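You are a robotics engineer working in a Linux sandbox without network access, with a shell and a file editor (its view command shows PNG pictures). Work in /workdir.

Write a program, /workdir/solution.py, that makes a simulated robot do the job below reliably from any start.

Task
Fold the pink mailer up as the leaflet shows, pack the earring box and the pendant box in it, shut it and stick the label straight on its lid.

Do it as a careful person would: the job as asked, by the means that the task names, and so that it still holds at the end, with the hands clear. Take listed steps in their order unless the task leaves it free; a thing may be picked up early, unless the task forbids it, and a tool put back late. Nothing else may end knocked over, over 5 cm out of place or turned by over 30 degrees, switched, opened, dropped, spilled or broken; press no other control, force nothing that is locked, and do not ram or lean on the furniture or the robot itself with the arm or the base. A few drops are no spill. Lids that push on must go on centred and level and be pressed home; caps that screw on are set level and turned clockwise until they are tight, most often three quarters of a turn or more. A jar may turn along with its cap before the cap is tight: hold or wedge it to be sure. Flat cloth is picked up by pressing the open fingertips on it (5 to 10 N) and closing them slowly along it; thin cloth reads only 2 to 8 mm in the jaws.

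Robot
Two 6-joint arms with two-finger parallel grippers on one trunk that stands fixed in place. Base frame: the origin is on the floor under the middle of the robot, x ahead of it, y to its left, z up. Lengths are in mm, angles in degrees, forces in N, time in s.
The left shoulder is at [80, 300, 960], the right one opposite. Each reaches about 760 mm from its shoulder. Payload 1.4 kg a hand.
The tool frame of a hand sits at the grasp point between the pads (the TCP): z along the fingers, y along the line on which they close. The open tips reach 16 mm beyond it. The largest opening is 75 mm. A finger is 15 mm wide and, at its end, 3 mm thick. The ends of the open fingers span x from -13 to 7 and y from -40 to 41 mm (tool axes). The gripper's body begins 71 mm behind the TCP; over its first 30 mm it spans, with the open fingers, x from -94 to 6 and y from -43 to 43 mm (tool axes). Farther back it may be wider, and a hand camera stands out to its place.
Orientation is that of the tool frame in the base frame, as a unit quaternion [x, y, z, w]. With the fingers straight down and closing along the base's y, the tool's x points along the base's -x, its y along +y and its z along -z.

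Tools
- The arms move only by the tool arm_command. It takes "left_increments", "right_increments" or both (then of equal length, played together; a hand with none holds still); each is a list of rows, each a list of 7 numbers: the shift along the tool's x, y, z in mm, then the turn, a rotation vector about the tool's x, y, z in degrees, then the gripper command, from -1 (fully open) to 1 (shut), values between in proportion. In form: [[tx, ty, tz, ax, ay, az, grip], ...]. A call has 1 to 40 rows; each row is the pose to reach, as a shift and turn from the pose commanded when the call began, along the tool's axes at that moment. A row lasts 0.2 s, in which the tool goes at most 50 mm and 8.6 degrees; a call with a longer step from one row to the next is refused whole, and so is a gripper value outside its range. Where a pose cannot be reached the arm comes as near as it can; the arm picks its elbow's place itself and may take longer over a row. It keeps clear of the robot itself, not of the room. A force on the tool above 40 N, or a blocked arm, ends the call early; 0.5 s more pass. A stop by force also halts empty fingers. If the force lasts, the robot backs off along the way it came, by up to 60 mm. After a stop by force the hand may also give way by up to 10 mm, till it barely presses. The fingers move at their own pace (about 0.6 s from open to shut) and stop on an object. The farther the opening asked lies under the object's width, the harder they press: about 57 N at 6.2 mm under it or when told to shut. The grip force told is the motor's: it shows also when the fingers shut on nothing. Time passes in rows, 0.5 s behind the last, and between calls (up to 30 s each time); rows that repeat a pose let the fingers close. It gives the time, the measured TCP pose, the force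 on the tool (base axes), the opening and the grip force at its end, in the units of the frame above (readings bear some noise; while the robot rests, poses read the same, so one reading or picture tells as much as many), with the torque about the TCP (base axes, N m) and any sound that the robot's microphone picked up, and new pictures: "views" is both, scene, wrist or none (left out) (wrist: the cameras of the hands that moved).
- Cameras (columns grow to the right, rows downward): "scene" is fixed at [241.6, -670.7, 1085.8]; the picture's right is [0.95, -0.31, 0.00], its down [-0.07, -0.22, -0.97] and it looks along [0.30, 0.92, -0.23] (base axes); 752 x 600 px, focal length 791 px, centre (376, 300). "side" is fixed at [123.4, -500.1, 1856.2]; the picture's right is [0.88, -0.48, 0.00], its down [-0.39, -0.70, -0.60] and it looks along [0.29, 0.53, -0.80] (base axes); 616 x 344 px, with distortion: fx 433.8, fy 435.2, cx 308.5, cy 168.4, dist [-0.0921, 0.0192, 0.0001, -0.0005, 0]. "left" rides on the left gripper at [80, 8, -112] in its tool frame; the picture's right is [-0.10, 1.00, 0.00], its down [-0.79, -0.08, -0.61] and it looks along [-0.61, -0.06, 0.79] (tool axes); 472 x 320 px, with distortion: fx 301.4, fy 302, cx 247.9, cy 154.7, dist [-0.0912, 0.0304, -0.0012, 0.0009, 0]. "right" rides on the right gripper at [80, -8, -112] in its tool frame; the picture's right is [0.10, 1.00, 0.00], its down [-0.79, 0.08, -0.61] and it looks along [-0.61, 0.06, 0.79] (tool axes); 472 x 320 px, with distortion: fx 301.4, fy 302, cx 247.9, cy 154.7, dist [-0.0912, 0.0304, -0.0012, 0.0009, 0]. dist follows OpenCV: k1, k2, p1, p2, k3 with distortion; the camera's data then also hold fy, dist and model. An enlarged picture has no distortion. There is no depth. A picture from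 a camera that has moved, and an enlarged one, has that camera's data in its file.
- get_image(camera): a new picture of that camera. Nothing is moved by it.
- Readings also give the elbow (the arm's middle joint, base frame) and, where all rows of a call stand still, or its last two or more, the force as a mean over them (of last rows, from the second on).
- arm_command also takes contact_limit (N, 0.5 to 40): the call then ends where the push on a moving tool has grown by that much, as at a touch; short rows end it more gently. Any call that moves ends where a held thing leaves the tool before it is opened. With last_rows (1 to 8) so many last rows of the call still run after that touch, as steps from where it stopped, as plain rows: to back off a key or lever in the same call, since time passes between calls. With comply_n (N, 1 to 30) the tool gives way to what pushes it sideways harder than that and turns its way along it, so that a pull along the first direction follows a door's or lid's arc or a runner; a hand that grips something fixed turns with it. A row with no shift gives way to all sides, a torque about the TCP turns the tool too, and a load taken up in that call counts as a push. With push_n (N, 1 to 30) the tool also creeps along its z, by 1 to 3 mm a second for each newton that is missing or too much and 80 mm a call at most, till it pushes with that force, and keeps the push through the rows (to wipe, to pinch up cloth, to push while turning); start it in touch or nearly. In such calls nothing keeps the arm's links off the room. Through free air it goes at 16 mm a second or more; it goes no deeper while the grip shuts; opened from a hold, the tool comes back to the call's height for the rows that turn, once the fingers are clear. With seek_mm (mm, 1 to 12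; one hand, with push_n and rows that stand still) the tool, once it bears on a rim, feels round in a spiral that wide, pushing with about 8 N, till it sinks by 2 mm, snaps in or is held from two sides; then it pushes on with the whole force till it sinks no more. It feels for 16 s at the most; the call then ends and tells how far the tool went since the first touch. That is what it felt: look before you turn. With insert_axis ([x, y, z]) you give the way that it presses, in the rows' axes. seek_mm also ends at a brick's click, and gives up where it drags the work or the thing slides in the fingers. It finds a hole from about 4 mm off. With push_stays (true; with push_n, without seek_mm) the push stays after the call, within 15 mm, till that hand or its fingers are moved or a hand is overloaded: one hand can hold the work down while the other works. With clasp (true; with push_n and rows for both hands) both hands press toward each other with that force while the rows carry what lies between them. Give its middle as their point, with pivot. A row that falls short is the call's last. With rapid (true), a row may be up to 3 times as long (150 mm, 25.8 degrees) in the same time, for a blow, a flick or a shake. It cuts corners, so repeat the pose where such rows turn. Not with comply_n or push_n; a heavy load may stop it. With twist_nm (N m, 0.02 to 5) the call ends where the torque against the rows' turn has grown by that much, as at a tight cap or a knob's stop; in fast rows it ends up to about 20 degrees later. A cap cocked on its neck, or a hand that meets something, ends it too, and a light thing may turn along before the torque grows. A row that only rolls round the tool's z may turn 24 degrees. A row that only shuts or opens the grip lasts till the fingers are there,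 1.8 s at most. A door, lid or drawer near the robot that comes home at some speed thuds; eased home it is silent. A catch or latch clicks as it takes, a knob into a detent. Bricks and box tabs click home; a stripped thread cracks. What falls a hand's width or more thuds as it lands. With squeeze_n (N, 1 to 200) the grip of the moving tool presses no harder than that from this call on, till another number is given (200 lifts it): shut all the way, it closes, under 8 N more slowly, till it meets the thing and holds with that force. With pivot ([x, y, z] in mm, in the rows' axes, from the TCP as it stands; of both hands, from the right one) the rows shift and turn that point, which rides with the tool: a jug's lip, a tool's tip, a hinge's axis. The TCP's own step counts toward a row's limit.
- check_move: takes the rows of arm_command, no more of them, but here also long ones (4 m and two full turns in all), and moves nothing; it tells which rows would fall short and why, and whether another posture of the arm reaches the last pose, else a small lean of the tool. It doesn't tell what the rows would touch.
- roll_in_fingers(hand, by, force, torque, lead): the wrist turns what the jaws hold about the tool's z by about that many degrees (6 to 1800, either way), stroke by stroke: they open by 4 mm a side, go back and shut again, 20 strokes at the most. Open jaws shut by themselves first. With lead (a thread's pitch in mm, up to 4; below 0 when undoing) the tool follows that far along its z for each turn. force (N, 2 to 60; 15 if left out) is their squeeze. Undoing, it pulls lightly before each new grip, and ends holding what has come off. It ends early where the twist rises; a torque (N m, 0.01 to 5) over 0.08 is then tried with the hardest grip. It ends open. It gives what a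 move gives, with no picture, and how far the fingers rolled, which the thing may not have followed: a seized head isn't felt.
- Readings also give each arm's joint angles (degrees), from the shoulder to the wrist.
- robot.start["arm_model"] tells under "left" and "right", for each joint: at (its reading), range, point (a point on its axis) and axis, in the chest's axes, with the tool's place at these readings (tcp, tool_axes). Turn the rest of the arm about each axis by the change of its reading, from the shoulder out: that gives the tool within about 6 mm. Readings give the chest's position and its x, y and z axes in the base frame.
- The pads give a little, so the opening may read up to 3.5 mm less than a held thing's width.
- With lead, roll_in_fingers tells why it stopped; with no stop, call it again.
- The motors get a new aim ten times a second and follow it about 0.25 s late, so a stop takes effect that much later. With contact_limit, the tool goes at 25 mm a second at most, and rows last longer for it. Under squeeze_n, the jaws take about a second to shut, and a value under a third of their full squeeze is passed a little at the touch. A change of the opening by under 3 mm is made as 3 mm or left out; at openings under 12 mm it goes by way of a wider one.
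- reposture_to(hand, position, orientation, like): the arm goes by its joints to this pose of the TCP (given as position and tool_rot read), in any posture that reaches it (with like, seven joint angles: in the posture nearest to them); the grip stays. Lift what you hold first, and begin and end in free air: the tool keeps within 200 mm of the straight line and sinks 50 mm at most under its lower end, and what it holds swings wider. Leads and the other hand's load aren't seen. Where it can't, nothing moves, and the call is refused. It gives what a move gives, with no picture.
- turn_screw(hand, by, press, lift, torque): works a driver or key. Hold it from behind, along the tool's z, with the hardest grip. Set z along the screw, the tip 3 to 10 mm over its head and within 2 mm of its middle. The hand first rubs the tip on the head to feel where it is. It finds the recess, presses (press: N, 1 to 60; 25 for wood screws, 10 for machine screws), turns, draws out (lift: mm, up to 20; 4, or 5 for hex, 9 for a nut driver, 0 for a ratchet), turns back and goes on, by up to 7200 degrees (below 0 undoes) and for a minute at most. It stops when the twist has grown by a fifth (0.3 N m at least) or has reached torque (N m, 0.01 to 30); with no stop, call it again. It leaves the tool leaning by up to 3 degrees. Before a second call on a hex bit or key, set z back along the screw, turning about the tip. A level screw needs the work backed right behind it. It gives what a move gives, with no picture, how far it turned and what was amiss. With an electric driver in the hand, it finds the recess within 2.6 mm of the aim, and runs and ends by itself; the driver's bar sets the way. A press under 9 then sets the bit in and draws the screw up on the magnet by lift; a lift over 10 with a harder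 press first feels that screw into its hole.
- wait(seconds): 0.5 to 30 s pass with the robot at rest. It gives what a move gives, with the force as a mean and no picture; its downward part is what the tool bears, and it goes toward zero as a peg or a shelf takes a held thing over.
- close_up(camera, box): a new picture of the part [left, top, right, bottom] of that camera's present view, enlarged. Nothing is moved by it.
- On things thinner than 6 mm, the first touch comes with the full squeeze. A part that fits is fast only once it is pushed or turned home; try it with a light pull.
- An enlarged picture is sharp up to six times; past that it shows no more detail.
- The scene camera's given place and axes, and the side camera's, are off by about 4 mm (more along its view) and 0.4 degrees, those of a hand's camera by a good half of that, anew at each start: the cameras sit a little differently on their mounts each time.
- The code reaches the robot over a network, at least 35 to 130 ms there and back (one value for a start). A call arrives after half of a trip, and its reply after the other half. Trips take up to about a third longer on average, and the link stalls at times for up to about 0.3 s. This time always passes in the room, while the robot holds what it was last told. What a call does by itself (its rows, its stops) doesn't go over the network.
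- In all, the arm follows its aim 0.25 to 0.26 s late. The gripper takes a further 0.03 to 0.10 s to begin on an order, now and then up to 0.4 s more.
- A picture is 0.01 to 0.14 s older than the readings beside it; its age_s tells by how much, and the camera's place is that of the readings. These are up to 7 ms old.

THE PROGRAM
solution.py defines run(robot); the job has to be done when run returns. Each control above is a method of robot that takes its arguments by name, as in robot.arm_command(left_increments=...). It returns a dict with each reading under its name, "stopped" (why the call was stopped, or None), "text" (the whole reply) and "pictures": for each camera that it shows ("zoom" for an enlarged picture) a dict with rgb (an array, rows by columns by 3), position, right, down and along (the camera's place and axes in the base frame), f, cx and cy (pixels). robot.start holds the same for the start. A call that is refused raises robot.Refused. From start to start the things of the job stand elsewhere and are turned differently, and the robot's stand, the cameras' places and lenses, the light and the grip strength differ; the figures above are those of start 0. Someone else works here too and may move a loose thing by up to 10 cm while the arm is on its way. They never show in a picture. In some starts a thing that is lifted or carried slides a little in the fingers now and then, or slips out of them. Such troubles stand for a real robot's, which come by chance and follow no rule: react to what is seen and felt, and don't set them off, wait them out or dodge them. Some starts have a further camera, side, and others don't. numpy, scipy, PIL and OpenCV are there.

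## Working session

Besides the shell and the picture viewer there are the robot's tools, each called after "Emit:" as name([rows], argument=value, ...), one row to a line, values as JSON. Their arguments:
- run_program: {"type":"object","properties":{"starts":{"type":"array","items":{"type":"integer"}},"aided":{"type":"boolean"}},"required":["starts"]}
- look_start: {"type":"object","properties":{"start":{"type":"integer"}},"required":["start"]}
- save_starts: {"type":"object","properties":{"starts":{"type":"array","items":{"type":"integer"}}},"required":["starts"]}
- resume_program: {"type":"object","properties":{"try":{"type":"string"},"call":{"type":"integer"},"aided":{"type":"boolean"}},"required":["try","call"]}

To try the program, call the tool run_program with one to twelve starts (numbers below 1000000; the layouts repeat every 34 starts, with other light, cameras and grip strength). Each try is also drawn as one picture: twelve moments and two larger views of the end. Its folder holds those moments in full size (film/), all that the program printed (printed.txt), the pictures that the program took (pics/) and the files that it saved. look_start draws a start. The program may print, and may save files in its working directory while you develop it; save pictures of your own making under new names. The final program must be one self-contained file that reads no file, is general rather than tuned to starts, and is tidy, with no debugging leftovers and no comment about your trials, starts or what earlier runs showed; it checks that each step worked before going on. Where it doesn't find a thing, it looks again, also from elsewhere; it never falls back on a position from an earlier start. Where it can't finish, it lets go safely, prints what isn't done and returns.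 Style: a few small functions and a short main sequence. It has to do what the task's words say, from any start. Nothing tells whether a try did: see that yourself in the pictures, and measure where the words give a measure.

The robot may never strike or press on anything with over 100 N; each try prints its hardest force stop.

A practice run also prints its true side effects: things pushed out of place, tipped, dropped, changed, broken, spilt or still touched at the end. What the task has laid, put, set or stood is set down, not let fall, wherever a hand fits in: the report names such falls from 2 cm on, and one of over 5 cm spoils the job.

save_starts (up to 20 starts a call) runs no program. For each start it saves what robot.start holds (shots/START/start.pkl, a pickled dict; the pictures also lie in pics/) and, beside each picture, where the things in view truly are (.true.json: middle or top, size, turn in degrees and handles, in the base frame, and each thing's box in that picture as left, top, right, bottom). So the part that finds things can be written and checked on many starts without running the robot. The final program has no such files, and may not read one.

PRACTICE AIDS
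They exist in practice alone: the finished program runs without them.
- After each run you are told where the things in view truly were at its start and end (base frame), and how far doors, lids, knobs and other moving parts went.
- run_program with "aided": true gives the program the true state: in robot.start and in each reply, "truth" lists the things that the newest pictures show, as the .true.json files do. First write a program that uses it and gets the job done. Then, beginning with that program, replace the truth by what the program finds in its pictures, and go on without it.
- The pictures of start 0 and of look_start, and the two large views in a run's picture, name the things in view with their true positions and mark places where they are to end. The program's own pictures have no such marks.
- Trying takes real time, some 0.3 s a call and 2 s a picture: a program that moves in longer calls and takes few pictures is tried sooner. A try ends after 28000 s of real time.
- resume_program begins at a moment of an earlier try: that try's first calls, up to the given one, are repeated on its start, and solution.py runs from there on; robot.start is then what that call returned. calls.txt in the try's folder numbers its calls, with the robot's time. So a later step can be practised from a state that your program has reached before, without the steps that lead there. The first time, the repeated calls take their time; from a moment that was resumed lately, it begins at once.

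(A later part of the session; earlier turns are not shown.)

```bash
cd /workdir && cat src/e_job.py
```

```text
WIDE_VIEWS = [((380, 270, 250), (75, 0, 0)), ((330, 400, 260), (80, 8, 0)), ((130, 400, 260), (100, 10, 0)), ((150, 270, 200), (100, -8, 0))]
NEAR_VIEWS = [((100, -100, 110), (130, 5, 70)), ((140, -140, 130), (120, 45, 85)), ((60, -260, 180), (145, 35, 80)),
              ((130, -120, 160), (75, -5, -25)), ((150, -50, 120), (170, 5, 20)), ((300, -170, 120), (190, 45, 70)),
              ((290, -10, 110), (170, 30, -15)), ((190, -50, 110), (110, 45, -70)), ((150, 40, 110), (140, 45, -75)),
              ((130, 30, 170), (135, 15, -85)), ((150, -130, 110), (100, 20, 0))]
ROOM_FRAME = lying(0, 0, -90)
SIDES = [(1,), (-1,)]
UNMOVED = np.eye(4)[None]
ROCKED_BACK = {'floor': 33, 'back': 33}
TRIES = 8


@dataclass(eq=False)
class Step:
    """An action on the mailer, the variants of its arguments, what has to be fetched for it and how else than by its creases it is checked."""
    name: str
    action: callable
    variants: list
    fetch: callable = None
    check: callable = None
    in_place: bool = False
    needs: callable = any
    begun: bool = False


class Job:
    def __init__(self, robot):
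        self.body = Body(robot)
        self.cameras = [Camera(arm.name, arm) for arm in self.body.arms] + [Camera('scene')]
        self.mailer = Thing('pink mailer', 'pink')
        self.boxes = [Thing('earring box', 'black', (50, 50, 18)), Thing('pendant box', 'purple', (48, 75, 18))]
        self.label = Thing('label', 'white', (60, 80, 0), 62)
        self.folds = {}
        self.room = self.stand = self.grasp = None

    def pictures(self, cameras):
        return [View(camera, self.body.robot.get_image(camera=camera.name)['pictures'][camera.name]) for camera in cameras]

    def tour(self, frame=ROOM_FRAME, stops=WIDE_VIEWS):
        views = []
        for point, angles in stops:
            self.body.together(frame, point, pointing(*angles))
            views += self.pictures(self.cameras[:2] if views else self.cameras)
        return views

    def survey(self):
        """Finds the things and the free table, and measures the arms' errors against the flat blank."""
        views = self.tour()
        for camera in self.cameras:
            learn_camera(camera, views)
        self.mailer.spot(views)
        views += self.tour(lying(*np.clip(apply(self.mailer.frame, 50 * Y)[:2], (410, -50), (480, 50)), -90), NEAR_VIEWS)
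        self.mailer.frame, explained = calibrate(views, self.mailer.frame)
        for arm in self.body.arms:
            arm.start_afresh(0)
        if explained < 0.75:
            raise Mishap('the views of the mailer do not agree')
        for thing in self.boxes + [self.label]:
            thing.spot(views)
            camera = self.cameras[thing is self.label]
            if not thing.fit([view for view in views if view.camera is camera]):
                self.park()
                self.look_at(thing, camera.arm)
        self.room, self.stand = Room(views, self.mailer, self.boxes, self.label), self.label.frame

    def park(self):
        for arm in self.body.arms:
            self.body.park(arm, self.mailer.frame)

    def look_round(self):
        views = self.tour()
        self.park()
        return views

    def look(self):
        """Parks the hands and finds the mailer anew, with the creases that were last worked on. A loose back wall may have rocked it."""
        self.park()
        loose = 'back' in {**self.mailer.angles, **self.folds} and not self.has({'back': 88})
        guesses = [self.folds] + [ROCKED_BACK] * loose
        if not (self.mailer.follow(self.pictures(self.cameras), guesses) or self.mailer.follow(self.look_round(), guesses)):
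            raise Mishap('the mailer is not clear to see')
        self.mailer.angles.pop('floor', None)
        self.folds = {}
        compare(self)

    def stand_aside(self, arm):
        self.body.hop(arm, way(own(ROOM_FRAME, arm), (430, 300, 200), pointing(90, 15)))

    def view_from(self, arm, waypoint):
        self.body.hop(arm, waypoint)
        return self.pictures([camera for camera in self.cameras if camera.arm is arm])

    def view_of(self, thing, arm, aside=-70):
        """A hand's picture of a thing from above, with the fingers beside it."""
        x, y = thing.frame[:2, 3] - arm.points[0, :2]
        reach = np.clip(np.hypot(x, y) - 45, 230, 480)
        height = 80 + thing.height + 0.7 * max(0, np.hypot(x, y) - 515)
        frame = lying(*arm.points[0, :2], np.degrees(np.arctan2(y, x)))
        return self.view_from(arm, way(frame, (reach, aside * arm.side, height), pointing(0, (reach - 230) / 11)))

    def look_at(self, thing, arm):
        """Finds a thing anew with a hand's camera. If it is gone, it is first sought from all round."""
        for attempt, aside in enumerate((-70, -70, 70)):
            if attempt:
                thing.spot(self.look_round())
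            if thing.follow(self.view_of(thing, arm, aside)):
                return
        raise Mishap(f'the {thing.name} is not clear to see')

    def easiest(self, action, variants):
        """The least strain of an action at a fixed place, and the first variant of its arguments that has about that."""
        strains = np.array([self.room.strain(Rehearsal(self.body, action, *variant), UNMOVED)[0] for variant in variants])
        return strains.min(), variants[np.argmax(strains < strains.min() + 0.14)]

    def has(self, folds):
        return all(self.mailer.angles.get(crease, 0) >= angle for crease, angle in folds.items() if angle > 0)

    def open_variants(self, step):
        """The variants of a step that are still to do, each with its rehearsal."""
        rehearsals = [(variant, Rehearsal(self.body, step.action, ORIGIN, *variant)) for variant in step.variants]
        done = [not step.check and self.has(rehearsal.result) for _, rehearsal in rehearsals]
        return [] if step.needs(done) else [pair for pair, is_done in zip(rehearsals, done) if not is_done]

    def strain(self, steps, places):
        moves = motions(places)
        return self.room.crowding(self.mailer, moves) + sum(
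            np.min([self.room.strain(rehearsal, moves) for _, rehearsal in self.open_variants(step)] or [0], 0) for step in steps)

    def make_room(self, steps):
        """Slides the mailer, if the first steps are awkward where it lies, to where as many as possible are easy."""
        due = steps[:1] + list(takewhile(lambda step: step.in_place, steps[1:]))
        for _ in range(5):
            here = self.strain(due, [place_of(self.mailer.frame)])[0]
            if here < 0.25:
                return
            routes = Routes(self.body, self.room, self.mailer)
            strains = self.strain(due, routes.places[routes.goals]) if len(routes.goals) else np.array([here])
            note(f'room here {here:.2f} best {strains.min():.2f} of {len(strains)}')
            if strains.min() > here - 0.15:
                return
            goals = routes.goals[strains < strains.min() + 0.05]
            for step in steps[len(due):]:
                easy = self.strain([step], routes.places[goals]) < 0.1
                if not easy.any():
                    break
                goals = goals[easy]
            self.slide(*routes.first_leg(goals[routes.costs[goals].argmin()]))

    def slide(self, handle, places):
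        (arm, other), moves = self.body.pair(handle[0]), motions(places)
        note(f'slide {arm.name} {places[0].round()} {places[-1].round()}')
        self.stand_aside(other)
        pinch(self.body, arm, handle[1].carried(moves[0]))
        for part in np.array_split(moves, len(moves) // 4 + 1):
            self.body.go(arm, *(handle[1].backed(1.5).carried(move, opening=0, speed=10) for move in part))
            self.mailer.frame = part[-1] @ ORIGIN
            self.body.feel(arm, *CARD_WIDTHS)
        let_go(self.body, arm)
        self.body.park(arm, self.mailer.frame)
        self.look()

    def do(self, steps):
        """Does the first of the steps, unless it is done already, and checks it. A fold that breaks off counts as half done at most."""
        step = steps[0]
        if self.is_done(step):
            return
        if handles(self.mailer) and not step.in_place:
            self.make_room(steps)
        variants = [(self.mailer.frame, *variant) for variant, _ in self.open_variants(step)]
        strain, arguments = self.easiest(step.action, variants)
        note(f'{step.name} {strain:.2f} {[a for a in arguments if np.ndim(a) == 0]}')
        if strain > 1.5:
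            raise Mishap('there is no room for it')
        if step.fetch:
            step.fetch(arguments[-1])
        folds = Rehearsal(self.body, step.action, *arguments).result or {}
        step.begun, step.variants = True, step.variants[1:] + step.variants[:1]
        self.folds = {crease: angle / 2 for crease, angle in folds.items()}
        step.action(self.body, *arguments)
        self.folds = folds
        if not step.in_place:
            self.look()
        if not self.is_done(step):
            raise Mishap('the pictures do not show it done')

    def is_done(self, step):
        return step.begun and step.check() if step.check else not self.open_variants(step)

    def best_grasp(self, box, axes=((PACKING, 0),)):
        self.room.furnish([other for other in self.boxes if other is not box])
        turns = range(0, 360, 90 if box.size[0] == box.size[1] else 180)
        return self.easiest(pick_box, [(box.frame @ pose(R=turn(Z, yaw + skew)), R) for R, skew in axes for yaw in turns])

    def pick(self, *grasp):
        self.grasp = grasp
        pick_box(self.body, *grasp)

    def put_aside(self, box):
        """Sets a box down where it is clear of the blank and can be taken for packing, unless it lies so already."""
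        def unfitness(places):
            moves = motions(places)
            clear = np.min([off_blank(blank, moves[:, :3, 3]) for blank in blanks], 0) - max(box.size) / 2
            return self.room.strain(Rehearsal(self.body, pick_box, ORIGIN, PACKING), moves) + self.room.crowding(box, moves) + shortfall(clear, 90)
        middle, work = pose(50 * Y), lying(max(400, self.room.edge + 130), 20, -90)
        blanks = [between(self.mailer.frame @ middle, work @ middle, t) @ inverse(middle) for t in np.linspace(0, 1, 5)]
        here = unfitness([place_of(self.best_grasp(box)[1][0])])[0]
        if here < 0.3:
            return
        self.look_at(box, self.body.left)
        _, (source, held) = self.best_grasp(box, [(ahead(pitch, lean), skew) for lean, skew, pitch in sorted(
            product((0, 10, -10), (0, 14, -14, 26, -26), (20, 35, 48)), key=lambda v: abs(v[0]) + abs(v[1]) ** 2 / 24 + v[2] / 9)])
        places = np.array(list(product(range(int(self.room.edge) + 55, 640, 20), range(140, 520, 20), range(-150, -20, 20))))
        costs = unfitness(places) + self.room.strain(Rehearsal(self.body, pick_box, ORIGIN, held), motions(places))
        costs += np.linalg.norm(places[:, :2] - source[:2, 3], axis=1) / 2000 + abs(places[:, 2] - place_of(source)[2]) / 3000
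        note(f'aside {box.name} here {here:.2f} best {costs.min():.2f} {places[costs.argmin()]}')
        if costs.min() < here:
            self.pick(source, held)
            box.frame = lying(*places[costs.argmin()])
            set_box_down(self.body, box.frame, held)

    def fetch_box(self, box, _):
        self.look_at(box, self.body.left)
        if self.best_grasp(box)[0] > 0.8:
            self.put_aside(box)
            self.look_at(box, self.body.left)
        self.pick(*self.best_grasp(box)[1])

    def is_upright(self, arm):
        """The back wall counts as upright unless the fixed camera and that of the hand under a side wall show otherwise."""
        mailer = replace(self.mailer, angles=dict(self.mailer.angles))
        views = self.pictures([camera for camera in self.cameras if camera.arm in (arm, None)])
        found = mailer.fit(views, {'back': 88, ('wall', arm.side): 6})
        note(f"upright {found} {mailer.seen.get('back', -1):.1f} {TRUTH.get('back wall', {}).get('now')}")
        return not found or mailer.seen['back'] > 81

    def is_packed(self, box):
        """Black hardly stands out in the mailer's shade, so there any dark patch counts for it."""
        views = self.view_from(self.body.left, way(self.mailer.frame, (0, -35, 100), ahead(25)))
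        inside = outside(self.mailer.faces[:1], GRID) < -5
        area = share(views, 'dark' if box.colour == 'black' else box.colour, box.size[2])[inside].sum() * CELL ** 2
        packed = area > 0.36 * box.size[0] * box.size[1]
        note(f'inside {area / box.size[0] / box.size[1]:.2f}')
        self.body.park(self.body.left, self.mailer.frame)
        if packed:
            self.boxes.remove(box)
        self.room.furnish(self.boxes)
        return packed

    def is_shut(self):
        return self.mailer.seen['back'] + self.mailer.seen['lid'] > 170 and self.mailer.seen['tuck'] > 60

    def is_labelled(self):
        place = self.mailer.frame @ LABEL_PLACE
        label = replace(self.label, frame=place, height=LABEL_PLACE[2, 3])
        found = label.fit(self.view_of(label, self.body.right))
        self.body.park(self.body.right, self.mailer.frame)
        note(f'label seen {found} {place_of(inverse(place) @ label.frame).round(1)}')
        compare(self)
        return found and np.less(apart(place, label.frame), (25, 10)).all()

    def peeling(self, grip):
        self.label.frame = self.label.frame @ pose(R=turn(Z, 180 * (self.label.frame[0, 1] < 0)))
        return self.easiest(peel_label, [(self.label.frame, grip, pitch) for pitch in (60, 66, 52, 45, 36)])

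    def fetch_label(self, grip):
        self.look_at(self.label, self.body.right)
        if apart(self.stand, self.label.frame)[0] > 130:
            raise Mishap('the label is neither in its place nor on its stand')
        peel_label(self.body, *self.peeling(grip)[1])
        if self.label.fit(self.pictures(self.cameras[1:2])):
            raise Mishap('the label is still on its stand')

    def label_grips(self):
        grips = [pointing(90 + heading, 90, roll) for heading in (0, -15, 15, -30, 30) for roll in (-90, 90)]
        strains = np.array([self.peeling(grip)[0] for grip in grips])
        return [(grip,) for grip, strain in zip(grips, strains) if strain < strains.min() + 0.15]

    def back_off(self):
        """Puts a box that is in hand back where it was, lets go of any card and takes each hand away unless the other bars it."""
        if self.grasp and self.body.left.at.opening == 0 and BOX_WIDTHS[0] <= self.body.left.width <= BOX_WIDTHS[1]:
            with suppress(Mishap):
                self.stand_aside(self.body.right)
            self.body.hop(self.body.left, on_box(self.grasp[0], 85, self.grasp[1], 0), 100)
            set_box_down(self.body, *self.grasp)
        for arm in self.body.arms:
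            with suppress(Mishap):
                let_go(self.body, arm, 30 * (arm.at.point[2] < TABLE + 130), 30, np.clip(arm.width + 12, 30, 75))
                self.stand_aside(arm)

    def insist(self, name, action, *arguments):
        for attempt in range(TRIES):
            try:
                if attempt and action != self.survey:
                    self.back_off()
                    self.look()
                return action(*arguments)
            except Mishap as mishap:
                print(f'{name}: {mishap}')
        raise Mishap(name)


def first_step():
    return Step('crease a back ear', crease_back_ear, [
        (side, pitch, across, facing, heading, *hold) for hold, pitch, heading, facing, across, side
        in product(((36, 42), (104, 49)), (22, 32, 42), (25, -20, 70, -65, 110, -110, -140), (1, -1), (1, -1), (1, -1))])


def plan_steps(job):
    flat_side = -1 if job.has({('back ear', 1): 90}) else 1
    return [Step('stand the front wall up', crease_front_wall, [(flat_side, pitch) for pitch in (15, 23)]),
            *[Step('fold a front ear in', fold_front_ear, [side]) for side in SIDES],
            Step('crease the other back ear', crease_other_back_ear, [(flat_side,)]),
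            Step('stand the back wall up and roll a side wall',
                 lambda *first: raise_back_wall(*first, back_slope(job.mailer), job.is_upright), SIDES[::-1]),
            Step('roll the other side wall', roll_other_wall, list(product((1, -1), (40, 28, 16))), needs=all),
            *[Step(f'pack the {box.name}', put_box_in, [side], partial(job.fetch_box, box), partial(job.is_packed, box))
              for box, side in zip(job.boxes, SIDES[::-1])],
            *[Step('fold a lid wing', fold_wing, [side]) for side in SIDES],
            Step('fold the tuck flap', bend_tuck, SIDES[::-1]),
            Step('shut the lid', shut_lid, SIDES, check=job.is_shut),
            Step('stick the label on', stick_label, job.label_grips(), job.fetch_label, job.is_labelled, in_place=True)]


def clear_table(job):
    for box in sorted(job.boxes, key=lambda box: job.best_grasp(box)[0]):
        job.insist(f'put the {box.name} aside', job.put_aside, box)
    job.room.furnish(job.boxes)
    job.insist('find the mailer', job.look)
    job.insist('crease a back ear', job.do, [first_step()])


def run(robot):
    job = Job(robot)
    try:
        job.insist('find the mailer, the boxes and the label', job.survey)
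        clear_table(job)
        steps = plan_steps(job)
        for k, step in enumerate(steps):
            job.insist(step.name, job.do, steps[k:])
        print('The mailer is folded, packed, shut and labelled.')
    except (Mishap, robot.Refused) as mishap:
        print(f'Not done: {mishap}, nor the steps after that.')
        with suppress(Mishap, robot.Refused):
            job.back_off()
```

```bash
cd /workdir && cat src/c_fold.py
```

```text
INNER = 1
FLIP = np.diag([1, -1, 1, 1])
LABEL_PLACE = pose((22, 0, 58))
CARD_WIDTHS, BOX_WIDTHS = (0.3, 9), (43, 53)


def ahead(pitch, lean=0):
    return turn(Y, lean) @ pointing(90, pitch)


def spoke(angle):
    return np.array([np.cos(np.radians(angle)), 0, np.sin(np.radians(angle))])


def press(body, arm, frame, u, v, R, force):
    body.hop(arm, way(frame, (u, v, 12), R))
    body.go(arm, way(frame, (u, v, 1), R, speed=2.5), way(frame, (u, v, 1), R, push=-force * Z, speed=3))


def pinch(body, arm, grip, up=45, back=25):
    """Takes a standing wall between the fingers and shuts them on it."""
    body.hop(arm, grip.backed(up, back))
    body.go(arm, grip, *[replace(grip, opening=0, speed=4)] * 4)
    body.feel(arm, *CARD_WIDTHS)


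def let_go(body, arm, up=55, back=25, opening=32):
    body.go(arm, arm.at.backed(0), *[replace(arm.at.backed(0), opening=opening, speed=4)] * 2)
    body.go(arm, arm.at.backed(up, back), squeeze_n=200)


def pry(body, arm, hinge, radius, pitch):
    """Lifts a flat flap by the friction of a fingertip on its edge and gets under it. The flap lies along the first axis of hinge."""
    R = ahead(pitch, -12)
    body.hop(arm, way(hinge, (radius + 10, 0, 10), R))
    body.go(arm, way(hinge, (radius + 9, 0, 2), R, speed=3), way(hinge, (radius + 8, 0, -1), R, push=-3 * Z, speed=2.5),
            *[way(hinge, (radius - 2, 0, -1), R, push=(-5.5, 0, -3), speed=2)] * 2)
    body.note('edge', hinge, arm)
    body.go(arm, way(hinge, (radius - 2, 0, -1), R, push=(-3.5, 0, -3), speed=2),
            *(way(hinge, radius * spoke(a), ahead(pitch, min(-12, -4 - 0.65 * a)), push=-3.5 * spoke(a) + (a > 3) * spoke(a + 90), speed=3)
              for a in range(3, 40, 9)))
    body.note('pried', hinge, arm)
    body.expect(arm, 19, 'the ear slipped off the fingertip')
    body.go(arm, way(hinge, (radius + 18) * spoke(33), R, speed=6))
    R = ahead(pitch, 2)
    body.go(arm, way(hinge, (radius + 22) * spoke(25), R), way(hinge, (radius + 14, 0, 8), R),
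            way(hinge, (radius + 11, 0, 2), R, speed=2.5), way(hinge, (radius - 2, 0, 2), R, push=-2.5 * X, speed=3))


def slip_under(body, arm, helper, hinge, under, width=162, angle=8, force=3, hold=5):
    """Gets a finger under a flat flap: the other hand rocks the mailer up about its edge, width behind the hinge, and down again."""
    edge, held = hinge @ pose(-width * X), helper.at
    body.hop(arm, under.carried(pose(30 * hinge[:3, 0]), speed=None))
    body.go(helper, held.carried(edge @ pose(R=turn(Y, -angle)) @ inverse(edge), push=-force * Z, speed=3))
    body.go(arm, under)
    body.go(helper, replace(held, push=-hold * Z, speed=3))
    body.note('under', hinge, arm)
    body.feel(helper, *CARD_WIDTHS)


def crease(body, arm, hinge, radius, pitch, seconds, effort, lean=0):
    """From under a flap, turns it right over and presses it flat, so that it springs back to upright. A finger that lags pushes harder."""
    extra = 0.5
    for angles in np.split(np.linspace(20, 160, 13), (5, 8, 10)):
        body.go(arm, *(way(hinge, radius * spoke(a) - 10 * spoke(max(a, 90)), ahead(pitch, max(lean, a / 8)), speed=4 + a / 40,
                           push=-np.clip(5 - a / 15, 0, 2.5) * spoke(a) + (extra + effort * a / 160) * spoke(a + 90)) for a in angles))
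        extra += max(0, body.lag(arm) @ hinge[:3, :3] @ spoke(angles[-1] + 90) - 4) / 10
        body.note('arc %.0f %.1f' % (angles[-1], extra), hinge, arm)
    R = ahead(pitch, 20)
    body.go(arm, way(hinge, (14 - radius, 0, 4), R, push=-6 * Z, speed=3))
    body.note('flat', hinge, arm)
    body.expect(arm, 23, 'the flap did not go over')
    body.wait(seconds)
    body.go(arm, *(way(hinge, (radius - 8) * spoke(a), R, speed=8) for a in (150, 120, 90)), way(hinge, (radius + 10) * spoke(65), R, speed=8))


def pinch_fold(body, arm, hinge, start, pitch):
    """Leads a flap round its upright hinge with one finger and pinches it flat. It turns from the first axis to the second."""
    def at(x, y, opening, speed=8):
        return way(hinge, (x, y, 0), pointing(180, pitch), opening, finger=-1, speed=speed)
    body.hop(arm, at(*start, 0, None))
    body.go(arm, at(32, -21, 0), at(35, 6, 20), at(22, 26, 40), at(2, 33, 46), at(-16, 29, 40))
    body.go(arm, at(-24, 15, 22), *[at(-26, 0, 0)] * 3)
    body.note('flat %.1f' % arm.width)
    body.go(arm, at(-22, 21, 26), at(-3, 31, 42), at(22, 26, 50))
    body.go(arm, arm.at.above(110))


def on_back_ear(frame, angle, point, R, opening, **more):
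    """A grip on a back ear, with the back wall at an angle."""
    return way(frame, np.array([77.5, 51, 1]) + turn(X, angle) @ (0, *point), R, opening, **more)


def on_front_wall(frame):
    return way(frame, (50, -50, 40), pointing(180, 45), 34)


def on_side_wall(frame, pitch):
    return way(frame, (78.4, pitch / 3 - 41, 33), ahead(pitch), 36)


def crease_back_ear(body, mailer, side, pitch, across, facing, heading, v, slant):
    arm, helper = body.pair(side)
    frame = own(mailer, arm) @ np.diag([across, 1, 1, 1])
    hinge = frame @ pose((78.4, 70, 0)) @ np.diag([1, facing, 1, 1])
    press(body, helper, frame, -50, v, pointing(heading, slant), 15)
    pry(body, arm, hinge, 47.1, pitch)
    crease(body, arm, hinge, 47.1, max(pitch, 30), 0.5, 0.7)
    body.park(arm, mailer)
    return {('back ear', side * across): 90}


def crease_other_back_ear(body, mailer, side):
    arm, helper = body.pair(side)
    hinge = own(mailer, arm) @ pose((78.4, 74, 0))
    pinch(body, helper, on_front_wall(own(mailer, helper)))
    slip_under(body, arm, helper, hinge, way(hinge, (38, 0, 6), ahead(35, 15), speed=6))
    crease(body, arm, hinge, 47.1, 35, 0.5, 0.7)
    body.park(arm, mailer)
    let_go(body, helper)
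    return {('back ear', side): 90}


def crease_front_wall(body, mailer, side, pitch):
    """The other hand holds the standing back ear so low and so far forward that its fingertips also keep the floor down."""
    arm, helper = body.pair(side)
    hinge = own(mailer, arm) @ pose((30, -51, 0), turn(Z, -90)) @ FLIP
    grip = way(own(mailer, helper), (77.5, 36.5 + 0.35 * pitch, 1), ahead(pitch), 26, push=-3 * Z, speed=2.5)
    body.hop(helper, grip.backed(10))
    body.go(helper, grip, *[replace(grip, opening=0)] * 4)
    body.note('held %.1f' % helper.width, own(mailer, helper), helper)
    body.feel(helper, *CARD_WIDTHS)
    slip_under(body, arm, helper, hinge, way(hinge, (46, 0, 7), ahead(32, 24), speed=6), 314, 7, 0, 11)
    crease(body, arm, hinge, 57.3, 32, 4, 2.4, 22)
    body.go(arm, arm.at.carried(pose(-50 * hinge[:3, 1] + 25 * Z), speed=None))
    body.park(arm, mailer)
    let_go(body, helper)
    return {'front': 92, ('front ear', 1): -40, ('front ear', -1): -40}


def fold_front_ear(body, mailer, side):
    arm, helper = body.pair(side)
    pinch(body, helper, on_front_wall(own(mailer, helper)))
    pinch_fold(body, arm, own(mailer, arm) @ pose((78.4, -51, 25)), (14, -44), 45)
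    let_go(body, helper)
    return {('front ear', side): 90}


def raise_back_wall(body, mailer, side, start, is_upright):
    """Turns the back wall up from the angle start by one ear and then the other, and locks it with a side wall."""
    first, second = body.pair(side)
    for arm, point, angles, pitch in ((first, (25, 14), (start, 46), 12), (second, (20, 24), (46, 92), -34)):
        frame = own(mailer, arm)
        pinch(body, arm, on_back_ear(frame, angles[0], point, ahead(pitch + angles[0]), 34))
        if arm is second:
            let_go(body, first)
            body.park(first, mailer)
        body.go(arm, *(on_back_ear(frame, a, point, ahead(pitch + a), 0, speed=5) for a in np.linspace(*angles, 5)[1:]))
    body.go(second, on_back_ear(frame, 86, point, ahead(pitch + 86), 0, speed=5))
    body.note('back up')
    slip_under_wall(body, mailer, side)
    body.verify(partial(is_upright, first), 'the back wall has sunk back')
    return {'back': 88, **roll_side_wall(body, mailer, side)}


def roll_other_wall(body, mailer, side, pitch):
    helper = body.pair(side)[1]
    pinch(body, helper, on_side_wall(own(mailer, helper), pitch))
    slip_under_wall(body, mailer, side)
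    return roll_side_wall(body, mailer, side)


def slip_under_wall(body, mailer, side):
    arm, helper = body.pair(side)
    hinge = own(mailer, arm) @ pose(80.8 * X)
    slip_under(body, arm, helper, hinge, way(hinge, (111, -8, 8), ahead(30, 22), speed=6))


def roll_side_wall(body, mailer, side):
    """From under a side wall, with the mailer in the other hand, rolls it over the ears and seats its tab until that clicks."""
    arm, helper = body.pair(side)
    hinge = own(mailer, arm) @ pose(80.8 * X)

    def at(u, z, lean, opening, speed=6, **more):
        return way(hinge, (u, -8, z), ahead(30, lean), opening, INNER, speed=speed, **more)
    body.go(arm, at(108, 24, 22, 0), at(98, 45, 22, 0), at(84, 67, 22, 0), at(62, 86, 22, 0), at(35, 92, 22, 10), at(13, 89, 22, 25),
            at(-26, 83, 22, 52, 4), at(-44, 66, 22, 48), at(-40, 38, 15, 44))
    body.note('roll')
    body.go(helper, helper.at.backed(0))
    body.go(arm, at(-33, 22, 13, 40), at(-24, 12, 10, 30, 4), at(-24, 12, 10, 30))
    body.heard_click()
    for _ in range(6):
        body.go(arm, at(-6, 14, 4, 9, 3), *[at(-2.4, 14, 4, 0)] * 4)
        body.note('pinched %.1f' % arm.width)
        body.go(arm, *[at(-2.4, 14, 4, 0)] * 3, at(-2.4, 8, 4, 0, 1, push=-6 * Z), squeeze_n=2)
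        body.go(arm, *[at(-2.4, 8, 4, 0)] * 3, squeeze_n=200)
        body.note('seated %.1f' % arm.width)
        body.go(arm, *[at(-22, 12, 10, 30, 4)] * 3)
        if body.heard_click():
            break
    body.go(arm, at(-22, 70, 10, 32))
    body.park(arm, mailer)
    let_go(body, helper)
    return {('wall', side): 90}


def lid_frame(mailer, angle=0):
    """The lid's hinge, with the third axis along the lid and the second out of its outer face."""
    return mailer @ pose((0, 52, 59), turn(X, angle))


def tuck_frame(mailer, lid, angle):
    return lid_frame(mailer, lid) @ pose(99.6 * Z, turn(X, angle))


def fold_wing(body, mailer, side):
    arm, helper = body.pair(side)
    hinge = lid_frame(own(mailer, arm)) @ pose((72.5, 0, 62)) @ FLIP
    body.hop(arm, way(hinge, (90, -25, 0), pointing(180, 55)))
    pinch(body, helper, way(lid_frame(own(mailer, helper)), (42, 0, 83), pointing(180, 53), 60), 5, 95)
    pinch_fold(body, arm, hinge, (70, -25), 55)
    let_go(body, helper, 5, 95)
    return {('wing', side): 90, 'lid': 0}


def bend_tuck(body, mailer, side):
    """Creases the tuck flap and the lid only so far that both keep their spring."""
    arm, helper = body.pair(side)

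    def at(lid, angle, back=0, down=0, opening=0):
        grip = way(tuck_frame(own(mailer, arm), lid, angle), (48, 0, 30), pointing(180, 50), opening, speed=5)
        return replace(grip, push=mailer[:3, :3] @ (0, back, -down))
    body.hop(arm, at(-3, 0, opening=60).backed(5, 60))
    pinch(body, helper, on_front_wall(own(mailer, helper)))
    body.go(helper, replace(helper.at, push=-7 * Z))
    pinch(body, arm, at(-3, 0, opening=60), 5, 60)
    body.go(arm, at(-20, 20, 3.4, 1), at(-32, 55, 3.4, 2), at(-42, 102, 3.3, 3))
    body.note('tuck bent')
    body.go(arm, at(-20, 70, 0.5, 0.5), at(-3, 62, -1), at(14, 54, -1.2), at(-4, 58))
    let_go(body, arm, 0, 50, 24)
    body.park(arm, mailer)
    let_go(body, helper, 30, 50)
    return {'tuck': 50, 'lid': 0}


def shut_lid(body, mailer, side):
    """Shuts the lid with the fingers astride its front crease: one bends the tuck flap, the other leads the lid.

    The other hand first bars the way of a wing, so that the lid cannot run ahead of the flap, and then keeps the mailer from sliding."""
    arm, helper = body.pair(side)

    def astride(front, rear, force, speed=4):
        lean = np.degrees(np.arctan2(*np.subtract(rear, front)[:0:-1]))
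        return way(own(mailer, arm), front, turn(X, lean) @ pointing(180, 54), np.linalg.norm(np.subtract(rear, front)), 1, -force * Z, speed)

    def at(lid, angle, on_tuck, on_lid, clear=0, force=3.3, speed=4):
        return astride(apply(tuck_frame(pose(), lid, angle), (0, 1, on_tuck)), apply(lid_frame(pose(), lid), (0, 1 + clear, on_lid)), force, speed)
    bar = way(lid_frame(own(mailer, helper), 22), (52, -58, 42), pointing(180, 54))
    body.hop(helper, bar.backed(0, 50))
    body.go(helper, bar)
    body.hop(arm, at(-9, 50, 44, 116, 19, 0, None), 205)
    for stage in ((6, 60, 42, 96, 14, 0.8), (16, 76, 39, 82, 8, 1.2), (20, 96, 37, 72, 6, 2.3), (23, 109, 37, 64, 3, 2.8)):
        body.go(arm, at(*stage))
        body.note(stage[:2], tuck_truth(arm), arm)
    hold = way(own(mailer, helper), (55, -51, 43), pointing(180, 54), 26)
    body.go(helper, hold.backed(28), hold, *[replace(hold, opening=0, push=-2 * Z, speed=7)] * 2)
    body.note('held %.1f' % helper.width)
    for stage in ((38, 111, 35, 59), (49, 114, 33, 57)):
        body.go(arm, at(*stage))
        body.note(stage[:2], tuck_truth(arm), arm)
    let_go(body, helper, 10, 80, 14)
    body.go(arm, at(58, 115, 32, 56), at(72, 114, 26, 54))
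    body.note((72, 114), tuck_truth(arm), arm)
    body.go(arm, astride((0, -68, 72), (0, -6, 68), 4, 3))
    body.note('tucked %.1f' % np.linalg.norm(body.lag(arm)[:2]))
    if np.linalg.norm(body.lag(arm)[:2]) > 10:  # the crease is wedged between the fingers
        body.go(arm, astride((0, -76, 70), (0, -4, 68), 6.5, 2))
        body.note('WEDGED')
    body.go(arm, astride((0, -66, 72), (0, -12, 59), 4), astride((0, -45, 63), (0, -30, 59), 5))
    body.note('shut')
    body.go(arm, arm.at.backed(0), replace(arm.at.backed(12), speed=4))
    let_go(body, arm, 10, 100, 70)
    return {'lid': 93, 'tuck': 85}


def on_box(frame, height, R, opening, **more):
    return way(frame, (0, 2, height + abs(R[2, 1]) * max(opening, 48) / 2), R, opening, **more)


def pick_box(body, frame, R):
    body.hop(body.left, on_box(frame, 35, R, 75), 80)
    body.go(body.left, on_box(frame, 8, R, 75, speed=5), on_box(frame, 3, R, 75, speed=2.5, push=-2 * Z), *[on_box(frame, 3, R, 0, speed=8, push=-Z)] * 3, squeeze_n=25)
    body.note('gripped', frame, body.left)
    body.feel(body.left, *BOX_WIDTHS)
    body.go(body.left, on_box(frame, 42, R, 0, speed=8))
    body.note('box %.1f' % body.left.width)
    body.feel(body.left, *BOX_WIDTHS)


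def set_box_down(body, frame, R):
    body.go(body.left, on_box(frame, 42, R, 0, speed=8))
    body.note('box %.1f' % body.left.width)
    body.feel(body.left, *BOX_WIDTHS)
    body.go(body.left, on_box(frame, 4, R, 0, speed=2.5, push=-2 * Z), *[on_box(frame, 4, R, 58, speed=20)] * 4)
    body.go(body.left, body.left.at.above(80), squeeze_n=200)


PACKING = ahead(33)


def put_box_in(body, mailer, side):
    place, R = pose((33 * side, 3, 4), turn(Y, -9 * side)), PACKING
    body.hop(body.left, on_box(mailer @ pose((-200, -12, 4)), 85, R, 0), 85)
    body.go(body.left, on_box(mailer @ pose((0, -12, 0)) @ place, 85, R, 0), on_box(mailer @ place, 70, R, 0))
    set_box_down(body, mailer @ place, R)


def on_label(frame, grip, v, z, pitch, opening, **more):
    """The fingers lie in the label's plane with the axes grip, and are then tipped down to a pitch."""
    return way(frame, (9.5 * grip[0, 0], v, z), turn(X, pitch - 90) @ grip, opening, **more)


def peel_label(body, label, grip, pitch):
    """The fingers shut gently, since they bend the label's free end up."""
    arm = body.right
    body.hop(arm, on_label(label, grip, -56, 4, pitch, 28), 100)
    body.go(arm, on_label(label, grip, -25, 1, pitch, 28, speed=5))
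    body.go(arm, *[on_label(label, grip, -25, 1, pitch, 0, speed=20)] * 5, squeeze_n=7)
    body.go(arm, *(on_label(label, grip, v, z, pitch, 0, speed=2) for v, z in ((-24, 6), (-24, 10), (-22, 20))))
    body.go(arm, on_label(label, grip, -12, 70, pitch, 0, speed=5), squeeze_n=200)
    body.note('peeled %.1f' % arm.width)


def stick_label(body, mailer, grip):
    """Lays the label on the lid from its far end, and holds it there with the other hand while the fingers draw out."""
    arm, helper, place = body.right, body.left, mailer @ LABEL_PLACE
    body.hop(arm, on_label(place, grip, -11, 80, 50, 0), 137)
    body.go(arm, on_label(place, grip, -6, 51, 50, 0), on_label(place, grip, -6, 44, 50, 0, speed=2))
    body.go(arm, *(on_label(place, grip, 39 - 63 * spoke(a)[0], 62 * spoke(a)[2], 50 + (45 - a) / 8, 0, speed=3) for a in (35, 25, 15, 5)))
    for v in (30, 12):
        press(body, helper, place, 0, v, pointing(-10, 62), 10)
    body.go(arm, *[on_label(place, grip, -21, 8, 50, 12, speed=4)] * 3)
    body.go(arm, *(on_label(place, grip, v, z, 35, 12, speed=2) for v, z in ((-31, 9), (-65, 9), (-69, 30))))
    body.park(helper, mailer)
    press(body, arm, place, 0, -30, pointing(110, 25), 6)
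```

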